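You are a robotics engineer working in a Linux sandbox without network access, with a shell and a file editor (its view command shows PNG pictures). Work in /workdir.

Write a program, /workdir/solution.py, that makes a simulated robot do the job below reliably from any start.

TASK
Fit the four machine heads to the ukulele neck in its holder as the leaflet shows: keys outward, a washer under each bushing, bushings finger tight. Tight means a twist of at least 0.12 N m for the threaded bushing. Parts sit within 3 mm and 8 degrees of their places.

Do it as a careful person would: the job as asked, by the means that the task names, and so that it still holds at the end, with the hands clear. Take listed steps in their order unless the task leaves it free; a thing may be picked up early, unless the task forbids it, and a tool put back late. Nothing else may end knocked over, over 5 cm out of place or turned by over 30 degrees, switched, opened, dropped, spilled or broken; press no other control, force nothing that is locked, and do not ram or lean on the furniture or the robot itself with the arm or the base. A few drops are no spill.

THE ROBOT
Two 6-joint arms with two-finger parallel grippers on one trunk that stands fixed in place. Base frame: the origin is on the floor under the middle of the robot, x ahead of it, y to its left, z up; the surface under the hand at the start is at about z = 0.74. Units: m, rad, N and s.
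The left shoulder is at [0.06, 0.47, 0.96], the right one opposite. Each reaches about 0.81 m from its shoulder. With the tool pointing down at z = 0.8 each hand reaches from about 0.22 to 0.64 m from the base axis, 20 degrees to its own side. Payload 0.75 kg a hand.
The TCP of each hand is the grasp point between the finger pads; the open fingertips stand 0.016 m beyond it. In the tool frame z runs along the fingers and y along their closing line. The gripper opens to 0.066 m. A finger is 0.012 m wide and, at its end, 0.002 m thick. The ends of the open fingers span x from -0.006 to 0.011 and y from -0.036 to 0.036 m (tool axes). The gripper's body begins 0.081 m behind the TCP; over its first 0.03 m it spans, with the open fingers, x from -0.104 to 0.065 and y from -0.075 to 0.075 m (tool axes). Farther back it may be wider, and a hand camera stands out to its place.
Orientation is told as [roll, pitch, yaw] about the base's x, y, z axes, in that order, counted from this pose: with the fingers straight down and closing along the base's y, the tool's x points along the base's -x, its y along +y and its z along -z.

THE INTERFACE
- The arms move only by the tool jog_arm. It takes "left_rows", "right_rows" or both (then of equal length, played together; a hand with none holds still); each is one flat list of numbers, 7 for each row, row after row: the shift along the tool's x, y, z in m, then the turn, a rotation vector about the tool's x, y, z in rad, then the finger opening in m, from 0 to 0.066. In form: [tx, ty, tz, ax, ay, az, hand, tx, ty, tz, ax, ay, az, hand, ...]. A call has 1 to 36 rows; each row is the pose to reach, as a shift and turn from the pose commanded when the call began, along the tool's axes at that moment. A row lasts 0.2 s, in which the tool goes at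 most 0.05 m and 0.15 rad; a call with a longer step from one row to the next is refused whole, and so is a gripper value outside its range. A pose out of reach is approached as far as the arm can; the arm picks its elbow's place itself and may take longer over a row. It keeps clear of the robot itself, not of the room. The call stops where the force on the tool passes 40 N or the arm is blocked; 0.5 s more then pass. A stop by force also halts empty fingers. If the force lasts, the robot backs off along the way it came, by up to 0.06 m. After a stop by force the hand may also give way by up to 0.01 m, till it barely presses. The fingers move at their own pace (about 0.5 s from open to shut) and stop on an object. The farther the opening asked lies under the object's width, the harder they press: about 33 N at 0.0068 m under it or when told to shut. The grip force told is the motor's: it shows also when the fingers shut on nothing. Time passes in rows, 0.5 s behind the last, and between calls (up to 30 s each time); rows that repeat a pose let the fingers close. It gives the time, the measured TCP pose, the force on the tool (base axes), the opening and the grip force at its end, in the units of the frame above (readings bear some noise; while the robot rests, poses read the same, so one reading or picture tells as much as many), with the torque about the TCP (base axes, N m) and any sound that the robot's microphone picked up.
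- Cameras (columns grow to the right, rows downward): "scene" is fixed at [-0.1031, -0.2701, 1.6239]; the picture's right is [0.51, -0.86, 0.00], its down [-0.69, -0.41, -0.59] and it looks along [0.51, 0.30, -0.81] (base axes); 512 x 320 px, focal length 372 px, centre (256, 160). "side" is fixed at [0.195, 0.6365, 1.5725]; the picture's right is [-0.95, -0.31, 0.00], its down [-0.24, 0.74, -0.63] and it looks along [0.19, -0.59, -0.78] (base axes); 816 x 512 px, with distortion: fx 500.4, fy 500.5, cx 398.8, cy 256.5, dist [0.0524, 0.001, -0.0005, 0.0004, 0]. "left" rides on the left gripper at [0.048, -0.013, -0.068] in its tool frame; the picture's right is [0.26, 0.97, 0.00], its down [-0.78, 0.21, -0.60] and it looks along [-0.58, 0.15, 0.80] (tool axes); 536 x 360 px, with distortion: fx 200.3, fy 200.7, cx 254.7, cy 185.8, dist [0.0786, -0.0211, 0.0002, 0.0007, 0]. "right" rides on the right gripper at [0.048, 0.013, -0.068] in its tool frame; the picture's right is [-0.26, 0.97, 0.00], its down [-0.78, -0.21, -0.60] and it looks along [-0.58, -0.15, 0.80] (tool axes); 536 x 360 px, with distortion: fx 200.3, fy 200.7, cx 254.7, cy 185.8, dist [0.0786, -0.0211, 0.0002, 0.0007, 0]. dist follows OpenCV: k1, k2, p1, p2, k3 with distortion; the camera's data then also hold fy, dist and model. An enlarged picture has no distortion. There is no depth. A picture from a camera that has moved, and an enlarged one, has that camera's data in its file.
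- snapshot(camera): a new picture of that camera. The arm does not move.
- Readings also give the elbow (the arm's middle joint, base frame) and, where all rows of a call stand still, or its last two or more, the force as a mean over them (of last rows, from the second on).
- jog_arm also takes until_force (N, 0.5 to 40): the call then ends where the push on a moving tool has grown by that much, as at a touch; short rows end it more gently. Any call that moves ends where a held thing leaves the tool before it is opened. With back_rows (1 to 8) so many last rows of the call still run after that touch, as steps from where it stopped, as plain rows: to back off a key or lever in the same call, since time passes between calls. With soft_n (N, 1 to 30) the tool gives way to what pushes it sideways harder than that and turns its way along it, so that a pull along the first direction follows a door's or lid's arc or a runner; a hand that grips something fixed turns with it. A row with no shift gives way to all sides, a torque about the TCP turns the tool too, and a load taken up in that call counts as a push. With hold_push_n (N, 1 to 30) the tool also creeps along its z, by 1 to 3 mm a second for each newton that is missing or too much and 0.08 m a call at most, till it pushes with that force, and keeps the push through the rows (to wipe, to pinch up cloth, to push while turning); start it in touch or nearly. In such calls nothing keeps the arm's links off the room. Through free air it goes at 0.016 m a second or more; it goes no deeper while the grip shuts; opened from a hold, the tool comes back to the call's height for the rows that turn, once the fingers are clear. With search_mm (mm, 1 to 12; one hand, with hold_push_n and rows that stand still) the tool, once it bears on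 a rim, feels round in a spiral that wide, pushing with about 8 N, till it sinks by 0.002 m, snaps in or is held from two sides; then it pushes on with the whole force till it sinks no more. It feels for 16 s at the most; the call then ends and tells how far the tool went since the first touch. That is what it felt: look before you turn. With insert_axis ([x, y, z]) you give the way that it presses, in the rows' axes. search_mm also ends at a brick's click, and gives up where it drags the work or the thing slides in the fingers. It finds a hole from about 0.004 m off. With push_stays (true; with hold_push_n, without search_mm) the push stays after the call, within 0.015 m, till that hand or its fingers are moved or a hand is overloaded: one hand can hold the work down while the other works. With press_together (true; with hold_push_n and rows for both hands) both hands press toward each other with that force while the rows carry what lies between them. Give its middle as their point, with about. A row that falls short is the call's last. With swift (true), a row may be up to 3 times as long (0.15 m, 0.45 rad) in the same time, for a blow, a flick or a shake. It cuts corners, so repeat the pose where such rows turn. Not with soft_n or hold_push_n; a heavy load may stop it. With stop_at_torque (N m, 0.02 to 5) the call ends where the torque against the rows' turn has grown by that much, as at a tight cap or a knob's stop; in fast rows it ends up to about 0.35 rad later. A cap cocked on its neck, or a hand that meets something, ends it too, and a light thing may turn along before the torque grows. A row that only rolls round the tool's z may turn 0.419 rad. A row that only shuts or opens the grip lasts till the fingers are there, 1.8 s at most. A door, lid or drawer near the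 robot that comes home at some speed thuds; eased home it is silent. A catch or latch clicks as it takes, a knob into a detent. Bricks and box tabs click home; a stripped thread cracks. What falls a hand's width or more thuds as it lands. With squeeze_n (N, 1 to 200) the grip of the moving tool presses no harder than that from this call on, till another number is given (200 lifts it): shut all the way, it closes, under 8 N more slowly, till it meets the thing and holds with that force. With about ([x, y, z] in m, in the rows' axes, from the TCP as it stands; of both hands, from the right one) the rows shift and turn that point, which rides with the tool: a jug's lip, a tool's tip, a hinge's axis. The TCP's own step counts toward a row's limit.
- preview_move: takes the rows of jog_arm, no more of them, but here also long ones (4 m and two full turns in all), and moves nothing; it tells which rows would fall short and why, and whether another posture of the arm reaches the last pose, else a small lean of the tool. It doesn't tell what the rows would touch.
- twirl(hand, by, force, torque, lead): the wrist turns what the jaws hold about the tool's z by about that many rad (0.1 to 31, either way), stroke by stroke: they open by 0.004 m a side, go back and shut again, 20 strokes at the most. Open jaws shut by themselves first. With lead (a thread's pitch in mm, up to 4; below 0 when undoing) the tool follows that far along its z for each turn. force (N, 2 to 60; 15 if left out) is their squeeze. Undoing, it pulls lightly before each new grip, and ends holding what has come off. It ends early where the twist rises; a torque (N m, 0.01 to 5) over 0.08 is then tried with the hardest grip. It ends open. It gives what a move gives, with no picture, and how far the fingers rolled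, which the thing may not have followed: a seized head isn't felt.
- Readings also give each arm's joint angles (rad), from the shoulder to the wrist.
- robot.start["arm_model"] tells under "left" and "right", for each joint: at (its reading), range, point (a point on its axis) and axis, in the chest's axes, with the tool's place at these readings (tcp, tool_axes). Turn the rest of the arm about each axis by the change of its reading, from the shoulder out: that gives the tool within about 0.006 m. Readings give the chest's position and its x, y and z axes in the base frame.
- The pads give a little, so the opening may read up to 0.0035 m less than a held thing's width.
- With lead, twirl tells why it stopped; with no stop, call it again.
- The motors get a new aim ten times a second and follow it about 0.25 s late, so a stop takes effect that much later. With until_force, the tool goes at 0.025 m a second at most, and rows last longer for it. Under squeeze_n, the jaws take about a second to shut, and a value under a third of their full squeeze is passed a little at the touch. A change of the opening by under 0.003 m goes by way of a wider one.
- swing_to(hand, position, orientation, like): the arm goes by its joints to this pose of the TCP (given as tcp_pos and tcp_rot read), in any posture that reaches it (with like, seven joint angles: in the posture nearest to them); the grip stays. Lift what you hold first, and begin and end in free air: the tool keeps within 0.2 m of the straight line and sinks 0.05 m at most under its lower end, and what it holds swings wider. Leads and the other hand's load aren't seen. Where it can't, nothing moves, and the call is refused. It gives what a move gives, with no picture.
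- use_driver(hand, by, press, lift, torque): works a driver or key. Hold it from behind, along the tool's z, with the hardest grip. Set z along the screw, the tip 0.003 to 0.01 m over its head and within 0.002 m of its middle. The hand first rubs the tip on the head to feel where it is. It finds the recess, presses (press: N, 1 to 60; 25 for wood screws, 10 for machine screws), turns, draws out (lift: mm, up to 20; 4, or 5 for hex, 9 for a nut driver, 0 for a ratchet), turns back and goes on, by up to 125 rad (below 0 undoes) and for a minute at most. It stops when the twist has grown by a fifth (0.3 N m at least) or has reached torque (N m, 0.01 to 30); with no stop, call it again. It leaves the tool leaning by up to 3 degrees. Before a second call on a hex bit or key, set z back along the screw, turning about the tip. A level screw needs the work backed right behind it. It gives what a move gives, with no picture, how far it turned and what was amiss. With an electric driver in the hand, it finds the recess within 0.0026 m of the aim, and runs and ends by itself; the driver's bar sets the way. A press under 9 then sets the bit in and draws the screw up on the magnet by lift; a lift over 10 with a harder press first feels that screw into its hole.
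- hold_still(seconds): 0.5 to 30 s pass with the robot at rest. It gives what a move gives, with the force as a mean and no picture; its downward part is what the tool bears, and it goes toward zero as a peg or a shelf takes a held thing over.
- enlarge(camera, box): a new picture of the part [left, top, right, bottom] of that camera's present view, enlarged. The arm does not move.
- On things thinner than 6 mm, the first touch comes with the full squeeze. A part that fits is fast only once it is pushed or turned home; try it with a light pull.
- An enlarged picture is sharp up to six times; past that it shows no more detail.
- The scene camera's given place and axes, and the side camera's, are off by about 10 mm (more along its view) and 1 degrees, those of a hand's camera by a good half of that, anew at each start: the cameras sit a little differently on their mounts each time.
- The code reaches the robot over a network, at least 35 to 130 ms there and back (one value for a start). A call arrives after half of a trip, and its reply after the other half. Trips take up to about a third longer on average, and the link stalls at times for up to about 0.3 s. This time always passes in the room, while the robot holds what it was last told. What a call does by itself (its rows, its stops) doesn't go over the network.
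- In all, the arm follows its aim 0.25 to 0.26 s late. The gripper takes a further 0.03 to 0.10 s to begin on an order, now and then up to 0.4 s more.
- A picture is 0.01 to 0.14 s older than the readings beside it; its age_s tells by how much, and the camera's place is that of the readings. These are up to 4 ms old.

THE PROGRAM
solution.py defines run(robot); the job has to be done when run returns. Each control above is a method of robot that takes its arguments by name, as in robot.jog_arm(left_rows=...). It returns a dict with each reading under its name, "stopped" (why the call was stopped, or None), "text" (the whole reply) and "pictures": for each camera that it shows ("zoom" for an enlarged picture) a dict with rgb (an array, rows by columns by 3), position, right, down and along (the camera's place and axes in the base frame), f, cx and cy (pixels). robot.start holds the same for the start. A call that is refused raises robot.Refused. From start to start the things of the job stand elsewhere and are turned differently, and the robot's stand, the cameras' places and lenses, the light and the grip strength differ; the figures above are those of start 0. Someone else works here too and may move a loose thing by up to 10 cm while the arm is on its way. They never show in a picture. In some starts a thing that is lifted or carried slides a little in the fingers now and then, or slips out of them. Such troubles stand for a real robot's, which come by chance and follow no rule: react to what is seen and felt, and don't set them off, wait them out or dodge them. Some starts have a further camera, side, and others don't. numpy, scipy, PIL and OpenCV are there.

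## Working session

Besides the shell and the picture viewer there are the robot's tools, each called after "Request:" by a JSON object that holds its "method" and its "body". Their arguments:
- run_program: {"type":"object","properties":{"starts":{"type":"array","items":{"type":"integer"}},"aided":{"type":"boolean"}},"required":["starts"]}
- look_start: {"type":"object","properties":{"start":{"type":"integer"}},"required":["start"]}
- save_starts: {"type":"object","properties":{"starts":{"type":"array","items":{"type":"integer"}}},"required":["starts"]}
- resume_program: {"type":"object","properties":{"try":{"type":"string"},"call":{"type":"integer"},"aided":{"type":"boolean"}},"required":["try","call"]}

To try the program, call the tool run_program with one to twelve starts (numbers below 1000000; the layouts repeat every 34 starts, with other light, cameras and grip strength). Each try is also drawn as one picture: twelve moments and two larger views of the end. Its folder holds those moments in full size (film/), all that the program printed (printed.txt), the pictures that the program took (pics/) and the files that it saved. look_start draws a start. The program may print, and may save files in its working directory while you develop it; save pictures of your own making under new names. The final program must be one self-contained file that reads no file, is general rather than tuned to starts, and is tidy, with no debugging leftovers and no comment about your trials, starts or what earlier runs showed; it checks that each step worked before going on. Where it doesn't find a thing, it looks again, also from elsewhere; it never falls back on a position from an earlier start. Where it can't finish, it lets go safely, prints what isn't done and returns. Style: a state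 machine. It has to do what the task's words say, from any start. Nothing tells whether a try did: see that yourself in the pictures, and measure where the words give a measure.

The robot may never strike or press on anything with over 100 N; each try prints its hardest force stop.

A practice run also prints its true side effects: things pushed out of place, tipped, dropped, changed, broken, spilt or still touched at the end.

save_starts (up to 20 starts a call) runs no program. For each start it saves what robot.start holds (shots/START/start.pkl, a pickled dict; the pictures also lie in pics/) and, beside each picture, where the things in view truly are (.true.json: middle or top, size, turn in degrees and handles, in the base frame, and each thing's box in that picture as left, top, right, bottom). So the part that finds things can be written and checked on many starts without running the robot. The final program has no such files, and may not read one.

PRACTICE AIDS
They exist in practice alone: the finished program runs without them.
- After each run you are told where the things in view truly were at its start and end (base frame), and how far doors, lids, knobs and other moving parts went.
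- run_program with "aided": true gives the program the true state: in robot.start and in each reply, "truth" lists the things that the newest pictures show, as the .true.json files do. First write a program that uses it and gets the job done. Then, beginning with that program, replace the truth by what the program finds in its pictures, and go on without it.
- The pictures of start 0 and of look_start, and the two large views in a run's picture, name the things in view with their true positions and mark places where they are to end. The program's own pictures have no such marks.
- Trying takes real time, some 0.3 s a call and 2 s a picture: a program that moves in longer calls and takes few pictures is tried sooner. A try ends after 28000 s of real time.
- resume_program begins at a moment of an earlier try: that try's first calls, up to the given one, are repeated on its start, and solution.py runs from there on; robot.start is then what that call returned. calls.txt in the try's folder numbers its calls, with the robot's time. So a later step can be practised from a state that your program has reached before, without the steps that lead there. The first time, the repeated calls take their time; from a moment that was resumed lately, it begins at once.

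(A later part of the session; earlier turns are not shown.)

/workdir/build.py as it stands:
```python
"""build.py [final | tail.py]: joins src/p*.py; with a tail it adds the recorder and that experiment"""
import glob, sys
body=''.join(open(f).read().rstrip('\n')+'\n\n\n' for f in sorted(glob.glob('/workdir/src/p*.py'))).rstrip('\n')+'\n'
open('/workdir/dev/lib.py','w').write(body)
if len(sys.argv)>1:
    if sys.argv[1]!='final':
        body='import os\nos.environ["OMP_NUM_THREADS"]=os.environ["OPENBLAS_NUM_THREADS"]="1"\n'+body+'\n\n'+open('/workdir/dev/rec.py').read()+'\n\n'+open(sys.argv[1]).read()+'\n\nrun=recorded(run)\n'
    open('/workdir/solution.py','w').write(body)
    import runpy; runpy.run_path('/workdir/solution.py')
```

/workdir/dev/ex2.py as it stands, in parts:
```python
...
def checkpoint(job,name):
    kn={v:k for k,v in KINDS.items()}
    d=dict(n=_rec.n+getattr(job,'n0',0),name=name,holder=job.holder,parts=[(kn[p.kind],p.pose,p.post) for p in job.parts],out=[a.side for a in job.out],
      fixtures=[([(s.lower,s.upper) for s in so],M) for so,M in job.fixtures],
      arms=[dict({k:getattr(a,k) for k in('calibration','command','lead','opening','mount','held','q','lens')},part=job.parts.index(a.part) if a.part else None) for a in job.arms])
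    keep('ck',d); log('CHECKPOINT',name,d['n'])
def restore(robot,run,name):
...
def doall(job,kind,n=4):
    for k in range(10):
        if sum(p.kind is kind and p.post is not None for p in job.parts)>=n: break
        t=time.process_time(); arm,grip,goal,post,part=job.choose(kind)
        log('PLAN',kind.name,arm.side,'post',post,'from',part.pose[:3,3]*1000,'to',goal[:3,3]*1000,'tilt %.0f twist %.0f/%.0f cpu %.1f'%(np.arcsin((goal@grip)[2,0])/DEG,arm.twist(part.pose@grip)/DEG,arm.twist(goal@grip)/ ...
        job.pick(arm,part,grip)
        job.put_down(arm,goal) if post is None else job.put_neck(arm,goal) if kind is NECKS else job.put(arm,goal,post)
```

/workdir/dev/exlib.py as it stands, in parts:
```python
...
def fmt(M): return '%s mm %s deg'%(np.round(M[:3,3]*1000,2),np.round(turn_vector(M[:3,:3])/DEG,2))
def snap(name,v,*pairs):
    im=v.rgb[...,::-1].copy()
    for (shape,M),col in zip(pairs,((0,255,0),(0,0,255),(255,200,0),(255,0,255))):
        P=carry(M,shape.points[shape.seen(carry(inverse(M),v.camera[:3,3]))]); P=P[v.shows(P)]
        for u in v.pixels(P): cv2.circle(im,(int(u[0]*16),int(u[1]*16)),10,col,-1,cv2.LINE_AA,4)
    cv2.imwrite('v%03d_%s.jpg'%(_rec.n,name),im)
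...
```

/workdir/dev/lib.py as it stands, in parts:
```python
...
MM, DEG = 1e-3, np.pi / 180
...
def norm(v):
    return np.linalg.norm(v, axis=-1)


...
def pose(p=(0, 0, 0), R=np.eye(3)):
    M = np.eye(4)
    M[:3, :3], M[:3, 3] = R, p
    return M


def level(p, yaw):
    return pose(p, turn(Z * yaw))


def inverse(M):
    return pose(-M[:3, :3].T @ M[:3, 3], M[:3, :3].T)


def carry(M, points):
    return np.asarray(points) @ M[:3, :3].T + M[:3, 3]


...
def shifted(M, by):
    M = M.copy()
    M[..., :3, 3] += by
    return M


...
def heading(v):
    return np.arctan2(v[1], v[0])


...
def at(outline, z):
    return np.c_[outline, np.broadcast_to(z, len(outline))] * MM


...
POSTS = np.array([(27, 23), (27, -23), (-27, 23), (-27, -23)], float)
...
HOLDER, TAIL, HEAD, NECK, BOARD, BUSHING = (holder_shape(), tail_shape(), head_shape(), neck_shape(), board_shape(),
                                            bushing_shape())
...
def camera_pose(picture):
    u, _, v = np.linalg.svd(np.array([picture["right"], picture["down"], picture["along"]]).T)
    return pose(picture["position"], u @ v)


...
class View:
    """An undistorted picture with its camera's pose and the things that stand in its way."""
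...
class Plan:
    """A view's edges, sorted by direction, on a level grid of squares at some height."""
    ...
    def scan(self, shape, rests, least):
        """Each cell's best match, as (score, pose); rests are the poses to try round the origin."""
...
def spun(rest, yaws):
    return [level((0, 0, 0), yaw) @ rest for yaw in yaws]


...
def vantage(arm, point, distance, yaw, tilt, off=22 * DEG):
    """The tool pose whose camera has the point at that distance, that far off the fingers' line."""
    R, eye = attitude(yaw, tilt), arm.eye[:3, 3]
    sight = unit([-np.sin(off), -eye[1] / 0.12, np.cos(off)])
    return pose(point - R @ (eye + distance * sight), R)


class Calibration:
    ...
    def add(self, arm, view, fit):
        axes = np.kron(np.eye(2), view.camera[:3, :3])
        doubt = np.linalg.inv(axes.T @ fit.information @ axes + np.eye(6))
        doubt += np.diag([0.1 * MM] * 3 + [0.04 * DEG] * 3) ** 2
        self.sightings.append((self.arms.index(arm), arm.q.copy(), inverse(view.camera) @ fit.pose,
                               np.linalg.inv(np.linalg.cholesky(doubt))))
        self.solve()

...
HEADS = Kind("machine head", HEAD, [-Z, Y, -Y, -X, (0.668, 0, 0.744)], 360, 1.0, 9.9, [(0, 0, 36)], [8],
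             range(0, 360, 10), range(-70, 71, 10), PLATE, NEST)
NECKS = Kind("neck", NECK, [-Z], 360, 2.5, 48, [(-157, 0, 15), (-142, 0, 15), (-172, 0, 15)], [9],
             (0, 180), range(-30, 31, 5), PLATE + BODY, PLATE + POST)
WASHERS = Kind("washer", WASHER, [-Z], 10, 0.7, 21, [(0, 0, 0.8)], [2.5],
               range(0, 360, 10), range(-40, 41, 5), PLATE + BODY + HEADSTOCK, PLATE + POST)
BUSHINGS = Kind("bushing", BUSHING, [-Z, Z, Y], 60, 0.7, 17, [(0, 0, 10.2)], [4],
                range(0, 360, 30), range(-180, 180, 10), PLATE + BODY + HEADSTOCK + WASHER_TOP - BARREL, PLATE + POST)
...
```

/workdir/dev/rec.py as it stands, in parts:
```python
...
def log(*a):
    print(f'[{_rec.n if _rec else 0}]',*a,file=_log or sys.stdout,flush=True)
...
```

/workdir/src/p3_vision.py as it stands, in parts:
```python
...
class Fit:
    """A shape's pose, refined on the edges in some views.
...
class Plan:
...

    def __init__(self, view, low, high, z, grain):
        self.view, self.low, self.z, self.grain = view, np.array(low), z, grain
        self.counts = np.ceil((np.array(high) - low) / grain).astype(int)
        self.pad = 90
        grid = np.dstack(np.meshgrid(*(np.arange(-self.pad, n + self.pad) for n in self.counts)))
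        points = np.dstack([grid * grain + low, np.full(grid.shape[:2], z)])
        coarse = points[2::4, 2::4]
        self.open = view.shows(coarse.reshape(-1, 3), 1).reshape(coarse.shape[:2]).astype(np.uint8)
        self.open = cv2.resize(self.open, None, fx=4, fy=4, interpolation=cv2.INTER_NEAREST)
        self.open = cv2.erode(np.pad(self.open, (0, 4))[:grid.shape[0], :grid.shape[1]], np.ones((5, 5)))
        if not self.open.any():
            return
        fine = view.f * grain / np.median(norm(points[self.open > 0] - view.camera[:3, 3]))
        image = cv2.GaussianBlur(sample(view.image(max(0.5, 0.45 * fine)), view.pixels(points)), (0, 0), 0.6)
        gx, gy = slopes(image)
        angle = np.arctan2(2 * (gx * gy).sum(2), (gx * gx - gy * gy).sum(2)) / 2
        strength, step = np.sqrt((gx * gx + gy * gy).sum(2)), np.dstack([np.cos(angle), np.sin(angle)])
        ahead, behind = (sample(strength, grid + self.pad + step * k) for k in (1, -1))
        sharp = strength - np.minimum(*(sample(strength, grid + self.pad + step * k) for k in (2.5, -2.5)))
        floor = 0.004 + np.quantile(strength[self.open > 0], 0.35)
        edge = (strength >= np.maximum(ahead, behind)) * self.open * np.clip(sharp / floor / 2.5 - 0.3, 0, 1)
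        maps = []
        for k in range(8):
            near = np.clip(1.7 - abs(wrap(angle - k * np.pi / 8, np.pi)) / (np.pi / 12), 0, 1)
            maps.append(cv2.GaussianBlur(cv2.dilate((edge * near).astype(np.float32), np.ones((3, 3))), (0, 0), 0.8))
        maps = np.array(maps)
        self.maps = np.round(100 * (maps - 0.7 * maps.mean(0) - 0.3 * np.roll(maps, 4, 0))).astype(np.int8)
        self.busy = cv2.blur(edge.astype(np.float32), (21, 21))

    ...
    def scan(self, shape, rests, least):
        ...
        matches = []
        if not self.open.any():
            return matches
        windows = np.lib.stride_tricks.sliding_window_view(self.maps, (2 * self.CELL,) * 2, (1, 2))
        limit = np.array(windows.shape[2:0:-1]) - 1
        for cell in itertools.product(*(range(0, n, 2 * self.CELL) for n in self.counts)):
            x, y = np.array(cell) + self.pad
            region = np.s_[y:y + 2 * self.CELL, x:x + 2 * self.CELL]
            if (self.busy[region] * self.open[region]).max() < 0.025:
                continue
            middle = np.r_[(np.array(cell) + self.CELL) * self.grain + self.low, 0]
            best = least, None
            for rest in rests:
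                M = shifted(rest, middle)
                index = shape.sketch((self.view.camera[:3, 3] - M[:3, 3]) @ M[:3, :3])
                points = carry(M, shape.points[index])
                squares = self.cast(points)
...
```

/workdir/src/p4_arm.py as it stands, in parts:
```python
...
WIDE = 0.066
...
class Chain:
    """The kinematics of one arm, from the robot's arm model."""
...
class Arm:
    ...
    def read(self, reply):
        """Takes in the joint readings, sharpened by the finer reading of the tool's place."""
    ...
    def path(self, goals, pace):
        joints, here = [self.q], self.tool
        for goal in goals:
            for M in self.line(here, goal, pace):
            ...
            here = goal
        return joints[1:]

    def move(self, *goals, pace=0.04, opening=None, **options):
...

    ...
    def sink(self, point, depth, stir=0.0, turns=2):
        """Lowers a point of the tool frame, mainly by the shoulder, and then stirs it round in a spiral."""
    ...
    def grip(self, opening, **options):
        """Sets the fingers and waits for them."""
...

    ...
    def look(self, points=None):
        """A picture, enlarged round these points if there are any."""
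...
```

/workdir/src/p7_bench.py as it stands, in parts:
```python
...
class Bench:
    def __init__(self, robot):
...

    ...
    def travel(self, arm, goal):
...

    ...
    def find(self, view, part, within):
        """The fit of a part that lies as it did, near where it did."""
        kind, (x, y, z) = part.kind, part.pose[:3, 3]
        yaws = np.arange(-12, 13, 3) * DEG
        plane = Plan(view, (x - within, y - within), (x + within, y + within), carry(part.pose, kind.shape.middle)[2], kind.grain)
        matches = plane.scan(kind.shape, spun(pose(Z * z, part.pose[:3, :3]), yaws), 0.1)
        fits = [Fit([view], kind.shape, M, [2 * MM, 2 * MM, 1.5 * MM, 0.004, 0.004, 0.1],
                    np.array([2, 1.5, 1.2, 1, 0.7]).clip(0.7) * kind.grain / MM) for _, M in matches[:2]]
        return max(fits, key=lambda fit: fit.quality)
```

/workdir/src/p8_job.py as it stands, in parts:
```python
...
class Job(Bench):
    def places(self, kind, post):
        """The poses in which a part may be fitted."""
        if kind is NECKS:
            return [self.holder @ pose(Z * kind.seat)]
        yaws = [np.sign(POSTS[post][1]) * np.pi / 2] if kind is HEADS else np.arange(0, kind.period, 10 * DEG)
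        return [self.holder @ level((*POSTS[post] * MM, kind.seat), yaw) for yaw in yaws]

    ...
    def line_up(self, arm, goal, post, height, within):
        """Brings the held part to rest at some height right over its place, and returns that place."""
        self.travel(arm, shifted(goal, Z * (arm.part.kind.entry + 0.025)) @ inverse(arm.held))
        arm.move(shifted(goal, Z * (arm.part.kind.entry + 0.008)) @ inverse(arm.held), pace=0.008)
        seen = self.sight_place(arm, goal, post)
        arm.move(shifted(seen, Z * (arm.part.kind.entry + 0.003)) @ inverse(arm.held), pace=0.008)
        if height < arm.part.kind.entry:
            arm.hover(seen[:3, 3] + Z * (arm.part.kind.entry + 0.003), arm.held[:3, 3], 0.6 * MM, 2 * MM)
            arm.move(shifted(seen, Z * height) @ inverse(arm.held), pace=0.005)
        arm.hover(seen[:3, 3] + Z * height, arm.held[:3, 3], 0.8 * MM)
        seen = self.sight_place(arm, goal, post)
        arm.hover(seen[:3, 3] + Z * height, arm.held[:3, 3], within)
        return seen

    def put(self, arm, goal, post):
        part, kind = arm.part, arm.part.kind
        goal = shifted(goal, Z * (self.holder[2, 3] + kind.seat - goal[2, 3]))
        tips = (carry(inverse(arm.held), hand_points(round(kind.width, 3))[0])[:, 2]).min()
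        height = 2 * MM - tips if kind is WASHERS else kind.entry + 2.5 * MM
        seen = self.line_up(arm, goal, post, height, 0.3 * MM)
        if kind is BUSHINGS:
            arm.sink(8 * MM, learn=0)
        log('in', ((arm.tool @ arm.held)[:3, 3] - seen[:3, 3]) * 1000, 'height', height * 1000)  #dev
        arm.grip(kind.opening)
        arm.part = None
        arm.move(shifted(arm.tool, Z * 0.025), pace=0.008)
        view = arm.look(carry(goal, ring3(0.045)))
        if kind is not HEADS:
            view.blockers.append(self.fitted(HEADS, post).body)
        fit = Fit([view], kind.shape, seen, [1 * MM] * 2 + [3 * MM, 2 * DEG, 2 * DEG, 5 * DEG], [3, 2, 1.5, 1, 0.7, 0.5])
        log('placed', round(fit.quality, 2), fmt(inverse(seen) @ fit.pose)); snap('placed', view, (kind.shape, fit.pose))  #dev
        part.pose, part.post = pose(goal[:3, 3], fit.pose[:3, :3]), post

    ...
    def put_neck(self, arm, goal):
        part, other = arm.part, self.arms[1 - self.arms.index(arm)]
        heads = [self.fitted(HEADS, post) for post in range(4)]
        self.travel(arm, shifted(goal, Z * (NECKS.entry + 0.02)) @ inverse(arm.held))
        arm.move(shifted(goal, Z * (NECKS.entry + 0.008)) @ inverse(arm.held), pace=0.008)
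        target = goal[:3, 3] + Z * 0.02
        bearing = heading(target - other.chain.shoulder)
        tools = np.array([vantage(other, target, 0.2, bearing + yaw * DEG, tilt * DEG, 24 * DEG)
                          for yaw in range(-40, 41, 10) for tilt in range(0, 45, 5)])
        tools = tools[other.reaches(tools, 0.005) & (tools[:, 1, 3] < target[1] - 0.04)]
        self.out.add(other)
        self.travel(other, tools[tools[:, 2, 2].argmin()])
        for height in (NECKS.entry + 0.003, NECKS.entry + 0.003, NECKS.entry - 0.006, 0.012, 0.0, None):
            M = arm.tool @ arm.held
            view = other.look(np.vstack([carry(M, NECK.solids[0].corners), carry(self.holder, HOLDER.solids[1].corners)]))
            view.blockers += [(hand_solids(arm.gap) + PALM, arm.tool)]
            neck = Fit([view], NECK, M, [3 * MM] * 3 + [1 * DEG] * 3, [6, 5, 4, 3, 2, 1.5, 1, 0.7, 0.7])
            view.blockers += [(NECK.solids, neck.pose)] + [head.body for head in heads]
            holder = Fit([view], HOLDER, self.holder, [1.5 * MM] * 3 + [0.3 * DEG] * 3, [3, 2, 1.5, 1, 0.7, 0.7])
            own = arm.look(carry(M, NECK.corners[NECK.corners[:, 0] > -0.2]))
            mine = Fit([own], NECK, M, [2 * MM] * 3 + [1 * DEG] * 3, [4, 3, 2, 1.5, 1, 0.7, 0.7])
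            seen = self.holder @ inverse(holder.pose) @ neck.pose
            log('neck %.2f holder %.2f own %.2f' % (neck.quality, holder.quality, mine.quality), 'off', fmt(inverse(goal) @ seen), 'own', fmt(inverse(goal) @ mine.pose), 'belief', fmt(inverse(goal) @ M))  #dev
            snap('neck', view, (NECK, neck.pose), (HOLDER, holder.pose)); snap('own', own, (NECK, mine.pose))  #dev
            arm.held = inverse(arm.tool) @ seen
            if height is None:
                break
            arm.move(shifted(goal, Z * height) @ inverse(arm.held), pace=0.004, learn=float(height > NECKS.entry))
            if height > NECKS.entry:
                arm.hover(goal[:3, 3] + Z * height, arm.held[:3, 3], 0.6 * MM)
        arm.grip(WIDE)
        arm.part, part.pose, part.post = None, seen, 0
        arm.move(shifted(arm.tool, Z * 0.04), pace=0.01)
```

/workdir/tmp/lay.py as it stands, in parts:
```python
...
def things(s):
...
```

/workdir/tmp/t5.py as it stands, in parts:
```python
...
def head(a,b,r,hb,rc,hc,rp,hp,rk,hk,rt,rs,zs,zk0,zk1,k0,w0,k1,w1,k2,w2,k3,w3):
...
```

View /workdir/tmp/m.png

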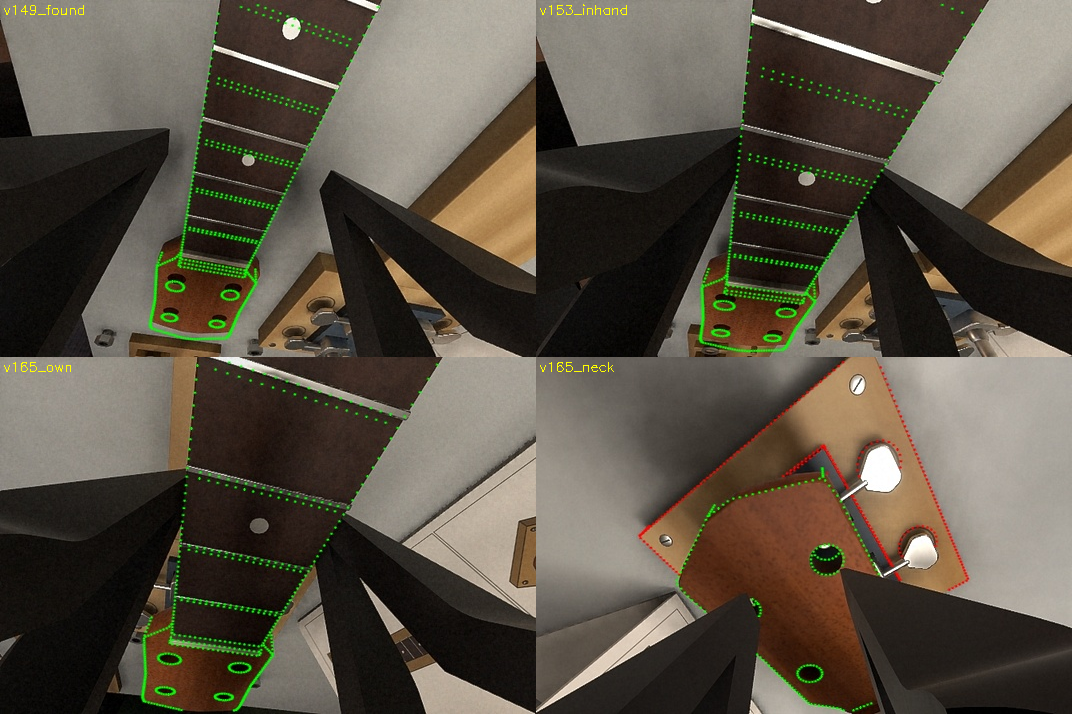

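```bash
cd /workdir && cat tmp/t1.py; python3 - <<'EOF'
import sys; sys.path.insert(0,'tmp')
from lay import *
d=json.load(open('shots/0/pics/000_scene.true.json')); print(type(d), d[0] if isinstance(d,list) else d.keys())
print(set(t['name'] for s in range(20) for t in things(s)))
EOF
```

```text
exec(open('dev/dv.py').read()); exec(open('dev/ex2.py').read())
import pickle; sys.path.insert(0,'tmp'); from lay import things
st=pickle.load(open('shots/0/start.pkl','rb')); st['truth']=things(0)
class R: start=st
def calibrate(robot,n):
    class C: holder=level((.452,.018,.74),-np.pi/2)
    H=C.holder
    return Arm(R,'left'),Arm(R,'right'),C,[blk(H[0,3]*1000+60+k*10,1000,-800,800,60+k*27) for k in range(9)]
job=aided_setup(R)
for kind in (HEADS,NECKS,WASHERS,BUSHINGS):
  for k in range(10):
    if not job.loose(kind): break
    t=time.process_time(); arm,grip,goal,post,part=job.choose(kind)
    log('PLAN',kind.name,arm.side,'post',post,'from',part.pose[:3,3]*1000,'to',goal[:3,3]*1000,'tilt %.0f twist %.0f/%.0f cpu %.1f'%(np.arcsin((goal@grip)[2,0])/DEG,arm.twist(part.pose@grip)/DEG,arm.twist(goal@grip)/DEG,time.process_time()-t))
    part.pose,part.post=(goal if post is None or kind in(HEADS,NECKS) else shifted(goal,-Z*.006)),post
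<class 'dict'> dict_keys(['time_s', 'things'])
{'bass ukulele neck', 'washer board', 'threaded bushing', 'leaflet', 'control knob', 'washer', 'machine head'}
```

```bash
cd /workdir && cat > tmp/t2.py <<'EOF'
exec(open('dev/dv.py').read())
import pickle; from lay import things
out={}
for s in range(20):
    st=pickle.load(open(f'shots/{s}/start.pkl','rb')); best=[]
    for name,p in st['pictures'].items():
        if name in('left','right'): continue
        v=View(p,camera_pose(p))
        m=Plan(v,(0.35,-0.2),(0.65,0.22),0.764,3*MM).scan(HOLDER,spun(pose((0,0,.74)),np.arange(-120,-60,4)*DEG),0.1)
        best+=[(x[0],name,x[1]) for x in m[:1]]
    best.sort(key=lambda x:-x[0]); H=best[0][2]; out[s]=H
    S={k:Chain(st['arm_model'][k],pose(st['chest position'],np.array(st['chest axes']).T)).shoulder for k in('left','right')}
    P=carry(H,at(POSTS,48)); W=np.array([t['centre'] for t in things(s) if t['name']=='washer'])
    print(s,[(round(b[0],2),b[1]) for b in best],H[:2,3]*1000,round(heading(H[:,0])/DEG),'L',norm((P-S['left'])[:,:2])*1000//1,'R',norm((P-S['right'])[:,:2])*1000//1,'washerL',(norm((W-S['left'])[:,:2])*1000//1) if len(W) else None, S['left'])
pickle.dump(out,open('tmp/holders.pkl','wb'))
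EOF
python3 tmp/t2.py
```

```text
0 [(np.float64(0.86), 'side'), (np.float64(0.71), 'scene')] [461.  16.] -92 L [641. 610. 602. 570.] R [623. 594. 665. 638.] washerL [636. 679. 722. 765.] [0.06 0.47 0.96]
1 [(np.float64(0.8), 'scene'), (np.float64(0.7), 'side')] [506.  76.] -88 L [630. 597. 594. 559.] R [700. 669. 740. 711.] washerL [587. 629. 671. 713.] [0.06 0.47 0.96]
2 [(np.float64(0.77), 'scene'), (np.float64(0.33), 'side')] [425.  25.] -92 L [610. 581. 571. 540.] R [606. 580. 650. 625.] washerL [639. 682. 724. 767.] [0.06 0.47 0.96]
3 [(np.float64(0.83), 'side'), (np.float64(0.72), 'scene')] [461.  85.] -92 L [591. 557. 556. 520.] R [675. 649. 719. 695.] washerL [589. 632. 675. 718.] [0.06 0.47 0.96]
4 [(np.float64(0.81), 'side'), (np.float64(0.8), 'scene')] [461.  70.] -88 L [601. 571. 563. 530.] R [667. 637. 708. 680.] washerL [589. 631. 674. 717.] [0.06 0.47 0.96]
5 [(np.float64(0.84), 'side'), (np.float64(0.56), 'scene')] [563.  13.] -92 L [714. 680. 680. 644.] R [695. 662. 732. 701.] washerL [675. 715. 756. 798.] [0.06 0.47 0.96]
6 [(np.float64(0.81), 'side'), (np.float64(0.69), 'scene')] [446.   7.] -92 L [638. 608. 599. 567.] R [606. 578. 649. 622.] washerL [614. 656. 698. 739.] [0.06 0.47 0.96]
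7 [(np.float64(0.82), 'scene'), (np.float64(0.75), 'side')] [443. 127.] -92 L [549. 515. 515. 479.] R [698. 674. 744. 721.] washerL [534. 578. 622. 667.] [0.06 0.47 0.96]
8 [(np.float64(0.61), 'side'), (np.float64(0.48), 'scene')] [506.  55.] -88 L [644. 612. 607. 573.] R [685. 653. 724. 694.] washerL [627. 669. 711. 754.] [0.06 0.47 0.96]
9 [(np.float64(0.75), 'scene'), (np.float64(0.72), 'side')] [491.  55.] -92 L [633. 600. 598. 563.] R [672. 643. 714. 687.] washerL [620. 662. 704. 746.] [0.06 0.47 0.96]
10 [(np.float64(0.38), 'scene'), (np.float64(0.37), 'side')] [704.  37.] -88 L [810. 773. 779. 741.] R [823. 785. 854. 817.] washerL [651. 694. 736. 779.] [0.06 0.47 0.96]
11 [(np.float64(0.8), 'side'), (np.float64(0.52), 'scene')] [452.  25.] -92 L [628. 597. 590. 557.] R [624. 596. 666. 640.] washerL [648. 692. 735. 779.] [0.06 0.47 0.96]
12 [(np.float64(0.8), 'side'), (np.float64(0.32), 'scene')] [506. 115.] -88 L [604. 570. 570. 534.] R [730. 700. 771. 742.] washerL [563. 604. 645. 686.] [0.06 0.47 0.96]
13 [(np.float64(0.84), 'scene'), (np.float64(0.35), 'side')] [470.  19.] -92 L [644. 613. 607. 573.] R [631. 602. 673. 646.] washerL [616. 660. 704. 748.] [0.06 0.47 0.96]
14 [(np.float64(0.81), 'side'), (np.float64(0.75), 'scene')] [458.  25.] -92 L [632. 601. 594. 561.] R [628. 599. 670. 644.] washerL [636. 679. 722. 765.] [0.06 0.47 0.96]
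15 [(np.float64(0.87), 'side'), (np.float64(0.62), 'scene')] [506.  76.] -92 L [630. 595. 596. 560.] R [698. 669. 740. 713.] washerL [609. 650. 691. 733.] [0.06 0.47 0.96]
16 [(np.float64(0.84), 'side'), (np.float64(0.24), 'scene')] [515. -17.] -92 L [701. 670. 664. 631.] R [638. 606. 677. 646.] washerL [701. 743. 785. 828.] [0.06 0.47 0.96]
17 [(np.float64(0.82), 'side'), (np.float64(0.48), 'scene')] [503.  67.] -92 L [633. 599. 599. 563.] R [689. 660. 731. 704.] washerL [618. 659. 700. 741.] [0.06 0.47 0.96]
18 [(np.float64(0.82), 'scene'), (np.float64(0.39), 'side')] [518. 103.] -92 L [621. 585. 590. 552.] R [726. 698. 769. 742.] washerL [550. 594. 638. 681.] [0.06 0.47 0.96]
19 [(np.float64(0.73), 'side'), (np.float64(0.7), 'scene')] [509.  70.] -92 L [636. 601. 602. 566.] R [695. 666. 737. 710.] washerL [611. 654. 697. 740.] [0.06 0.47 0.96]
```

```bash
cd /workdir && python3 - <<'EOF'
p='src/p3_vision.py'; s=open(p).read()
s=s.replace('''    def __init__(self, view, low, high, z, grain):
        self.view, self.low, self.z, self.grain = view, np.array(low), z, grain
        self.counts = np.ceil((np.array(high) - low) / grain).astype(int)
        self.pad = 90
''','''    def __init__(self, view, low, high, z, grain, pad=90):
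        self.view, self.low, self.z, self.grain, self.pad = view, np.array(low), z, grain, pad
        self.counts = np.ceil((np.array(high) - low) / grain).astype(int)
''')
s=s.replace('''            if (self.busy[region] * self.open[region]).max() < 0.025:''','''            if shape.size < self.CELL * 2 * self.grain and (self.busy[region] * self.open[region]).max() < 0.025:''')
open(p,'w').write(s)
p='src/p7_bench.py'; s=open(p).read()
s=s.replace('''carry(part.pose, kind.shape.middle)[2], kind.grain)''','''carry(part.pose, kind.shape.middle)[2], kind.grain,
                     200 if kind is NECKS else 90)''')
s=s.replace('yaws = np.arange(-12, 13, 3) * DEG','yaws = np.arange(-4, 5) * (0.5 if kind is NECKS else 3) * DEG')
open(p,'w').write(s)
p='src/p8_job.py'; s=open(p).read()
s=s.replace("np.arange(0, kind.period, 10 * DEG)","np.arange(0, 360, 15) * DEG")
s=s.replace('''        seen = self.line_up(arm, goal, post, height, 0.3 * MM)
        if kind is BUSHINGS:
            arm.sink(8 * MM, learn=0)
''','''        for attempt in range(6):
            seen = self.line_up(arm, goal, post, height, (0.3 if kind is WASHERS else 0.5) * MM)
            if kind is WASHERS:
                break
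            arm.sink(arm.held[:3, 3], 10 * MM)
            log('sunk', ((arm.tool @ arm.held)[:3, 3] - seen[:3, 3]) * 1000)  #dev
            if (arm.tool @ arm.held)[2, 3] - seen[2, 3] < kind.entry - 3.5 * MM:
                break
            arm.move(shifted(arm.tool, Z * 0.012), pace=0.004)
''')
s=s.replace('''        self.travel(arm, shifted(goal, Z * (arm.part.kind.entry + 0.025)) @ inverse(arm.held))
        arm.move(shifted(goal, Z * (arm.part.kind.entry + 0.008)) @ inverse(arm.held), pace=0.008)
        seen''','''        if norm((arm.tool @ arm.held - goal)[:2, 3]) > 0.015:
            self.travel(arm, shifted(goal, Z * (arm.part.kind.entry + 0.025)) @ inverse(arm.held))
        arm.move(shifted(goal, Z * (arm.part.kind.entry + 0.008)) @ inverse(arm.held), pace=0.008)
        seen''')
s=s.replace("vantage(other, target, 0.2, bearing + yaw * DEG, tilt * DEG, 24 * DEG)","vantage(other, target, 0.2, bearing + yaw * DEG, tilt * DEG, 14 * DEG)")
s=s.replace('''        self.out.add(other)
''','''        self.out.add(other)
        other.grip(WIDE)
''')
s=s.replace("(NECKS.entry + 0.003, NECKS.entry + 0.003, NECKS.entry - 0.006, 0.012, 0.0, None)","(NECKS.entry + 0.004, NECKS.entry + 0.004, NECKS.entry - 0.006, 0.012, 0.012, 0.0, None)")
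s=s.replace("if height > NECKS.entry:\n","if height > NECKS.entry or height == 0.012:\n")
s=s.replace('''        arm.move(shifted(arm.tool, Z * 0.04), pace=0.01)''','''        arm.move(shifted(arm.tool, Z * 0.04), pace=0.01)
        view = other.look(np.vstack([carry(M, NECK.solids[0].corners), carry(self.holder, HOLDER.solids[1].corners)]))
        view.blockers += [head.body for head in heads]
        neck = Fit([view], NECK, goal, [3 * MM] * 3 + [1 * DEG] * 3, [6, 5, 4, 3, 2, 1.5, 1, 0.7, 0.7])
        view.blockers += [(NECK.solids, neck.pose)]
        holder = Fit([view], HOLDER, self.holder, [1.5 * MM] * 3 + [0.3 * DEG] * 3, [3, 2, 1.5, 1, 0.7, 0.7])
        seen = self.holder @ inverse(holder.pose) @ neck.pose
        log('let go', neck.quality, holder.quality, fmt(inverse(goal) @ seen)); snap('neck', view, (NECK, neck.pose), (HOLDER, holder.pose))  #dev
        part.pose = level((*seen[:2, 3], goal[2, 3]), heading(seen[:, 0]))''')
open(p,'w').write(s)
EOF
cat > dev/e4.py <<'EOF'
exec(open('/workdir/dev/ex2.py').read())
def run(robot):
    job=restore(robot,'018_start0','cal')
    doall(job,HEADS); checkpoint(job,'heads')
    doall(job,NECKS,1); checkpoint(job,'neck')
    doall(job,WASHERS); checkpoint(job,'washers')
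    doall(job,BUSHINGS,1); checkpoint(job,'b1')
EOF
python3 build.py dev/e4.py && python3 tmp/t1.py
```

```text
[0] PLAN machine head left post 3 from [389.37 271.76 740.  ] to [429.  45. 758.] tilt -10 twist 32/-22 cpu 0.5
[0] PLAN machine head right post 1 from [ 468.09 -186.78  740.  ] to [429.  -9. 758.] tilt -10 twist -151/9 cpu 0.3
[0] PLAN machine head right post 0 from [ 451.99 -107.02  740.  ] to [475.  -9. 758.] tilt -20 twist -12/13 cpu 0.1
[0] PLAN machine head right post 2 from [ 535.37 -100.47  740.  ] to [475.  45. 758.] tilt -30 twist 0/-1 cpu 0.0
[0] PLAN neck left post 0 from [296.72  13.02 740.  ] to [452.  18. 774.] tilt 0 twist -37/-53 cpu 0.0
[0] PLAN washer right post 1 from [ 265. -268.  758.] to [429.  -9. 794.] tilt -10 twist -28/-1 cpu 9.9
[0] PLAN washer right post 0 from [ 265. -178.  758.] to [475.  -9. 794.] tilt -20 twist -43/2 cpu 5.4
[0] PLAN washer right post 3 from [ 265. -133.  758.] to [429.  45. 794.] tilt -20 twist -46/-5 cpu 2.7
[0] PLAN washer right post 2 from [ 265. -223.  758.] to [475.  45. 794.] tilt -30 twist -79/-1 cpu 0.5
[0] PLAN bushing right post 1 from [ 208. -115.  740.] to [429.   -9.  788.6] tilt -10 twist 15/-7 cpu 2.1
[0] PLAN bushing right post 0 from [382. -86. 740.] to [475.   -9.  788.6] tilt -20 twist 17/-3 cpu 1.1
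[0] PLAN bushing right post 3 from [ 534. -233.  740.] to [429.   45.  788.6] tilt 20 twist 95/-157 cpu 0.5
[0] PLAN bushing right post 2 from [ 553. -181.  740.] to [475.   45.  788.6] tilt 30 twist 120/155 cpu 0.1
```

Request:
{"method": "resume_program", "body": {"try": "018_start0", "call": 29, "aided": true}}

```text
start 0: the program ran to its end; ended at 471 s after 337 calls; force stops 9, the hardest at 64 N; side effects: none; picture: runs/020_start0/film.png
truly, at the start (base frame, m): machine head middle [0.552, -0.104, 0.765], turned -102.0 degrees; machine head middle [0.383, 0.256, 0.765], turned 158.0 degrees; machine head middle [0.485, -0.185, 0.765], turned -84.0 degrees; machine head middle [0.467, -0.115, 0.765], turned -118.0 degrees; bass ukulele neck middle [0.294, 0.169, 0.754], turned -89.0 degrees; washer middle [0.265, -0.133, 0.759], turned -90.0 degrees; washer middle [0.265, -0.178, 0.759], turned -90.0 degrees; washer middle [0.265, -0.223, 0.759], turned -90.0 degrees; washer middle [0.265, -0.268, 0.759], turned -90.0 degrees; threaded bushing middle [0.534, -0.233, 0.747], turned 40.0 degrees; threaded bushing middle [0.553, -0.181, 0.747], turned 40.0 degrees; threaded bushing middle [0.208, -0.115, 0.747], turned -159.0 degrees; threaded bushing middle [0.382, -0.086, 0.747], turned -115.0 degrees; washer board middle [0.29, -0.2, 0.749], turned -90.0 degrees
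truly, at the end (base frame, m): machine head middle [0.495, 0.047, 0.783], turned -90.0 degrees; machine head middle [0.415, 0.047, 0.783], turned 90.0 degrees; machine head middle [0.415, -0.007, 0.783], turned 90.0 degrees; machine head middle [0.495, -0.007, 0.783], turned -90.0 degrees; bass ukulele neck middle [0.456, 0.174, 0.788], turned -90.0 degrees; washer middle [0.265, -0.133, 0.759], turned -90.0 degrees; washer middle [0.265, -0.178, 0.759], turned -90.0 degrees; washer middle [0.265, -0.223, 0.759], turned -90.0 degrees; washer middle [0.433, -0.008, 0.789], turned -57.0 degrees; threaded bushing middle [0.534, -0.233, 0.747], turned 40.0 degrees; threaded bushing middle [0.553, -0.181, 0.747], turned 40.0 degrees; threaded bushing middle [0.208, -0.115, 0.747], turned -159.0 degrees; threaded bushing middle [0.382, -0.086, 0.747], turned -115.0 degrees; control knob middle [0.28, 0.5, 0.758], turned -90.0 degrees; washer board middle [0.29, -0.2, 0.749], turned -90.0 degrees; control knob middle [0.35, 0.5, 0.758], turned -90.0 degrees
EXC ValueError('max() iterable argument is empty')
```

```bash
cd /workdir && python3 tmp/lg.py 020 0 400 'PLAN|sunk|placed|neck|let go|CHECK|stopped' | cut -c1-220; ls runs/020_start0/*.jpg | tail -30 | xargs -n1 basename | tr '\n' ' '
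```

```text
[0] PLAN machine head left post 3 from [389.37 271.76 742.58] to [430.84 45.92 760.58] tilt -10 twist 32/-23 cpu 0.5
[20] sunk [1.76 -3.01 5.46]
[29] sunk [1.62 -3.13 5.71]
[40] sunk [0.14 -0.43 0.32]
[43] placed 0.54 [-0.15 0.78 0.01] mm [0.93 0.19 -0.59] deg
[43] PLAN machine head right post 1 from [468.09 -186.78 742.58] to [430.48 -8.08 760.58] tilt -10 twist -151/9 cpu 0.3
[68] sunk [-0.06 -0.14 -0.74]
[71] placed 0.47 [0.22 1.06 -1.42] mm [1.16 -0.49 0.16] deg
[71] PLAN machine head right post 0 from [451.99 -107.02 742.58] to [476.48 -8.39 760.58] tilt -20 twist -12/13 cpu 0.1
[90] sunk [0.94 0.81 -0.55]
[93] placed 0.53 [0.93 -0.19 -1.18] mm [-1.2 0.08 -0.06] deg
[93] PLAN machine head right post 2 from [535.37 -100.47 742.58] to [476.84 45.61 760.58] tilt -30 twist 0/-2 cpu 0.0
[115] sunk [0.76 0.26 2.56]
[128] sunk [2.61 1.15 5.8]
[149] sunk [0.88 1.19 -0.77]
[152] placed 0.5 [-0.1 0.21 -0.01] mm [0.05 0.3 -0.58] deg
[152] CHECKPOINT heads 181
[152] PLAN neck left post 0 from [296.72 13.02 742.58] to [453.66 18.76 776.58] tilt 0 twist -37/-53 cpu 0.0
[157] found neck 0.96 [-1.11 -0.95 -2.3] mm [-0.01 0.17 -0.22] deg
[170] neck 0.68 holder 0.83 own 0.86 off [1.05 -0.49 43.23] mm [0.42 0.62 0.03] deg own [0.95 1.07 44.25] mm [0.2 -0.22 0.1] deg belief [0.81 1.03 44.06] mm [0.18 -0.13 0.1] deg
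[176] neck 0.67 holder 0.80 own 0.87 off [-0.33 1.32 39.84] mm [0.99 -0.46 0.01] deg own [-0.37 1.98 39.55] mm [0.29 -0.44 -0.13] deg belief [-0.24 0.37 38.53] mm [0.55 0.39 -0.22] deg
[179] neck 0.68 holder 0.84 own 0.86 off [0.04 0.24 39.2] mm [0.18 0.44 -0.22] deg own [-0.29 0.75 38.45] mm [-0.42 -0.22 -0.25] deg belief [-0.25 0.19 38.75] mm [0.27 -0.25 -0.08] deg
[182] neck 0.64 holder 0.83 own 0.88 off [-0.13 0.25 28.8] mm [-0.29 -0.86 0.01] deg own [0.46 0.55 28.89] mm [-0.72 -0.74 -0.09] deg belief [0.76 0.14 29.63] mm [-0.04 -0.07 -0.03] deg
[188] neck 0.63 holder 0.69 own 0.85 off [-0.15 0.44 13.26] mm [-1.11 0.05 0.01] deg own [-0.16 0.36 11.73] mm [-0.61 0.13 0.02] deg belief [-0.69 0.01 11.64] mm [-0.32 -0.02 0.11] deg
[192] neck 0.62 holder 0.72 own 0.82 off [-0.04 0.46 12.33] mm [-0.05 0.11 0.3] deg own [-0.14 0.43 11.12] mm [0.28 -0.08 0.29] deg belief [-0.11 0.5 12.68] mm [-0.17 -0.18 0.27] deg
[195] neck 0.61 holder 0.67 own 0.77 off [0.78 0.48 4.34] mm [0.2 -0.47 0.05] deg own [0.63 0.55 2.64] mm [0.43 -0.54 0.02] deg belief [0.65 0.63 2.83] mm [0.11 -0. 0.05] deg
[198] let go 0.676860803400533 0.7488917810557929 [0.36 0.02 0.48] mm [-0.27 0.08 -0.03] deg
[198] CHECKPOINT neck 227
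[198] PLAN washer right post 1 from [265. -268. 760.58] to [430.48 -8.08 796.58] tilt -10 twist -28/-2 cpu 10.5
[211] neck 0.57 0.32 [-0.25 0.18 0.11] mm [-0.31 0.11 0.37] deg
[216] neck 0.6 0.23 [-0. -0.14 0.46] mm [-0.48 0.02 0.38] deg
[221] placed 0.73 [-0.37 -0.08 -0.67] mm [0.06 -0.74 -0.01] deg
[221] PLAN washer right post 0 from [265. -178. 760.58] to [476.48 -8.39 796.58] tilt -20 twist -43/2 cpu 5.7
[240] neck 0.7 0.56 [-0.18 0.5 0.25] mm [-0.1 0.28 0.22] deg
[246] stopped: stopped in row 2 (right hand): the force on the tool passed its limit at 64 N (the readings are from after the stop); the commanded pose is now the measured one
[252] stopped: stopped in row 2 (right hand): the force on the tool passed its limit at 46 N (the readings are from after the stop); the commanded pose is now the measured one
[257] neck 0.25 2.31 [0.64 -0.08 1.75] mm [1.1 -0.3 -0.41] deg
[258] stopped: stopped in row 2 (right hand): the force on the tool passed its limit at 40 N (the readings are from after the stop); the commanded pose is now the measured one
[263] stopped: stopped in row 2 (right hand): the force on the tool passed its limit at 40 N (the readings are from after the stop); the commanded pose is now the measured one
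[267] stopped: stopped in row 2 (right hand): the force on the tool passed its limit at 40 N (the readings are from after the stop); the commanded pose is now the measured one
[271] stopped: stopped in row 2 (right hand): the force on the tool passed its limit at 40 N (the readings are from after the stop); the commanded pose is now the measured one
[274] placed 0.1 [-0.15 0.48 -0.41] mm [1.59 -0.77 -0.] deg
[274] PLAN washer right post 3 from [265. -133. 760.58] to [430.84 45.92 796.58] tilt -20 twist -46/-5 cpu 2.9
[293] neck 0.48 0.54 [-1.49 0.98 0.73] mm [-0.49 0.16 0.97] deg
[307] stopped: stopped in row 2 (right hand): the force on the tool passed its limit at 43 N (the readings are from after the stop); the commanded pose is now the measured one
[312] stopped: stopped in row 2 (right hand): the force on the tool passed its limit at 46 N (the readings are from after the stop); the commanded pose is now the measured one
[316] neck 0.2 2.15 [-1.64 0.25 0.66] mm [-0.24 -0.4 0.01] deg
[317] stopped: stopped in row 2 (right hand): the force on the tool passed its limit at 45 N (the readings are from after the stop); the commanded pose is now the measured one
[331] stopped: stopped in row 2 (right hand): the arm was blocked (hand on something outside); the commanded pose is now the measured one
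[333] placed 0.14 [0.17 0.5 -0.22] mm [-1.55 0.27 0.03] deg
[333] PLAN washer right post 2 from [265. -223. 760.58] to [476.84 45.61 796.58] tilt -30 twist -99/-8 cpu 0.5
v182_neck.jpg v182_own.jpg v188_neck.jpg v188_own.jpg v192_neck.jpg v192_own.jpg v195_neck.jpg v195_own.jpg v198_neck.jpg v203_found.jpg v208_inhand.jpg v211_inhand.jpg v211_post.jpg v216_inhand.jpg v216_post.jpg v221_placed.jpg v225_found.jpg v237_inhand.jpg v240_inhand.jpg v240_post.jpg v257_inhand.jpg v257_post.jpg v274_placed.jpg v278_found.jpg v290_inhand.jpg v293_inhand.jpg v293_post.jpg v316_inhand.jpg v316_post.jpg v333_placed.jpg 
```

```bash
cd /workdir && python3 tmp/lg.py 020 198 260 | cut -c1-200; python3 tmp/lg.py 020 274 300 | cut -c1-200; cd runs/020_start0; python3 ../../tmp/mont.py ../../tmp/m.png 3 0.8 v203_found.jpg v208_inhand.jpg v216_post.jpg v221_placed.jpg v225_found.jpg v237_inhand.jpg v240_post.jpg v278_found.jpg v290_inhand.jpg
```

```text
[198] let go 0.676860803400533 0.7488917810557929 [0.36 0.02 0.48] mm [-0.27 0.08 -0.03] deg
[198] CHECKPOINT neck 227
[198] PLAN washer right post 1 from [265. -268. 760.58] to [430.48 -8.08 796.58] tilt -10 twist -28/-2 cpu 10.5
[203] found washer 0.96 [-3.61 0.13 -1.88] mm [-0.01 0.03 -8.58] deg
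   hover x2 [0.83 -0.86 0.62] -> [0.48 -0.4 0.6]
[206] gap 0.0195 [-0.63 0.09 -0.67] mm [-0.17 0.02 0.16] deg
[208] inhand 0.9 0.0195 [1.76 0.79 0.42] mm [-0.9 0.09 0.83] deg
[211] inhand 0.77 0.0195 [0.06 -0.02 -0.46] mm [-0.28 -0.41 0.49] deg
[211] neck 0.57 0.32 [-0.25 0.18 0.11] mm [-0.31 0.11 0.37] deg
[211] post 0.49 0.2 [-0.25 0.52 -0.02] mm [-0.1 -0.01 -1.13] deg
   hover x4 [-1.34 0.68 0.24] -> [-0.05 0.21 0.08]
[216] inhand 0.46 0.0195 [0.52 -0.01 -0.43] mm [0.33 -1.44 0.12] deg
[216] neck 0.6 0.23 [-0. -0.14 0.46] mm [-0.48 0.02 0.38] deg
[216] post 0.43 0.19 [-0.6 0.1 -0.05] mm [-0.01 0.06 -0.39] deg
   hover x3 [0.33 0.15 -0.77] -> [0.04 0.31 -0.36]
[218] in [0.04 0.31 4.08] height 4.436087765634546
[221] placed 0.73 [-0.37 -0.08 -0.67] mm [0.06 -0.74 -0.01] deg
[221] PLAN washer right post 0 from [265. -178. 760.58] to [476.48 -8.39 796.58] tilt -20 twist -43/2 cpu 5.7
[225] found washer 0.97 [-2.97 0.31 -1.71] mm [-0.01 0.02 0.25] deg
   hover x9 [1.11 -0.56 10.55] -> [0.18 -0.41 9.45]
[235] gap 0.0 [-3.55 -0.1 -8.78] mm [-0.05 -0.12 0.27] deg
[237] inhand 0.09 0.0 [0.16 0.54 -0.01] mm [-0.37 0.94 0.04] deg
[240] inhand 0.07 0.0 [-0.68 -0.4 -0.26] mm [0.45 -0.87 -0.17] deg
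[240] neck 0.7 0.56 [-0.18 0.5 0.25] mm [-0.1 0.28 0.22] deg
[240] post 0.48 0.11 [0.02 -0.54 -0.03] mm [0.1 0.05 0.4] deg
   hover x5 [0.5 -0.33 0.61] -> [4.53 5.51 17.46]
[246] stopped: stopped in row 2 (right hand): the force on the tool passed its limit at 64 N (the readings are from after the stop); the commanded pose is now the measured one
   hover x6 [3.54 4.37 16.13] -> [5.3 7.4 15.3]
[252] stopped: stopped in row 2 (right hand): the force on the tool passed its limit at 46 N (the readings are from after the stop); the commanded pose is now the measured one
   hover x5 [6.1 8.18 15.98] -> [5.56 7.26 17.25]
[257] inhand 0.22 0.0004 [1.58 2. -0.22] mm [0.05 0.39 -0.2] deg
[257] neck 0.25 2.31 [0.64 -0.08 1.75] mm [1.1 -0.3 -0.41] deg
[257] post 0.42 0.04 [0.3 -0.4 0.] mm [0.04 0.04 0.03] deg
   hover x1 [7.17 10.2 15.76] -> [7.17 10.2 15.76]
[258] stopped: stopped in row 2 (right hand): the force on the tool passed its limit at 40 N (the readings are from after the stop); the commanded pose is now the measured one
[274] placed 0.1 [-0.15 0.48 -0.41] mm [1.59 -0.77 -0.] deg
[274] PLAN washer right post 3 from [265. -133. 760.58] to [430.84 45.92 796.58] tilt -20 twist -46/-5 cpu 2.9
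[278] found washer 0.99 [-2.73 1.48 -1.48] mm [0.01 0.01 -6.31] deg
   hover x9 [0.58 -1.31 10.26] -> [0.38 -1.24 9.74]
[288] gap 0.0 [-3.36 -0.52 -9.17] mm [-0.02 -0.16 -0.05] deg
[290] inhand 0.07 0.0 [0.41 0.48 0.29] mm [-0.09 -0.07 0.15] deg
[293] inhand 0.11 0.0 [-0.36 -0.65 -0.01] mm [0.34 -0.72 -0.1] deg
[293] neck 0.48 0.54 [-1.49 0.98 0.73] mm [-0.49 0.16 0.97] deg
[293] post 0.61 0.14 [0.11 0.79 -0.07] mm [-0.24 0.04 -1.5] deg
```

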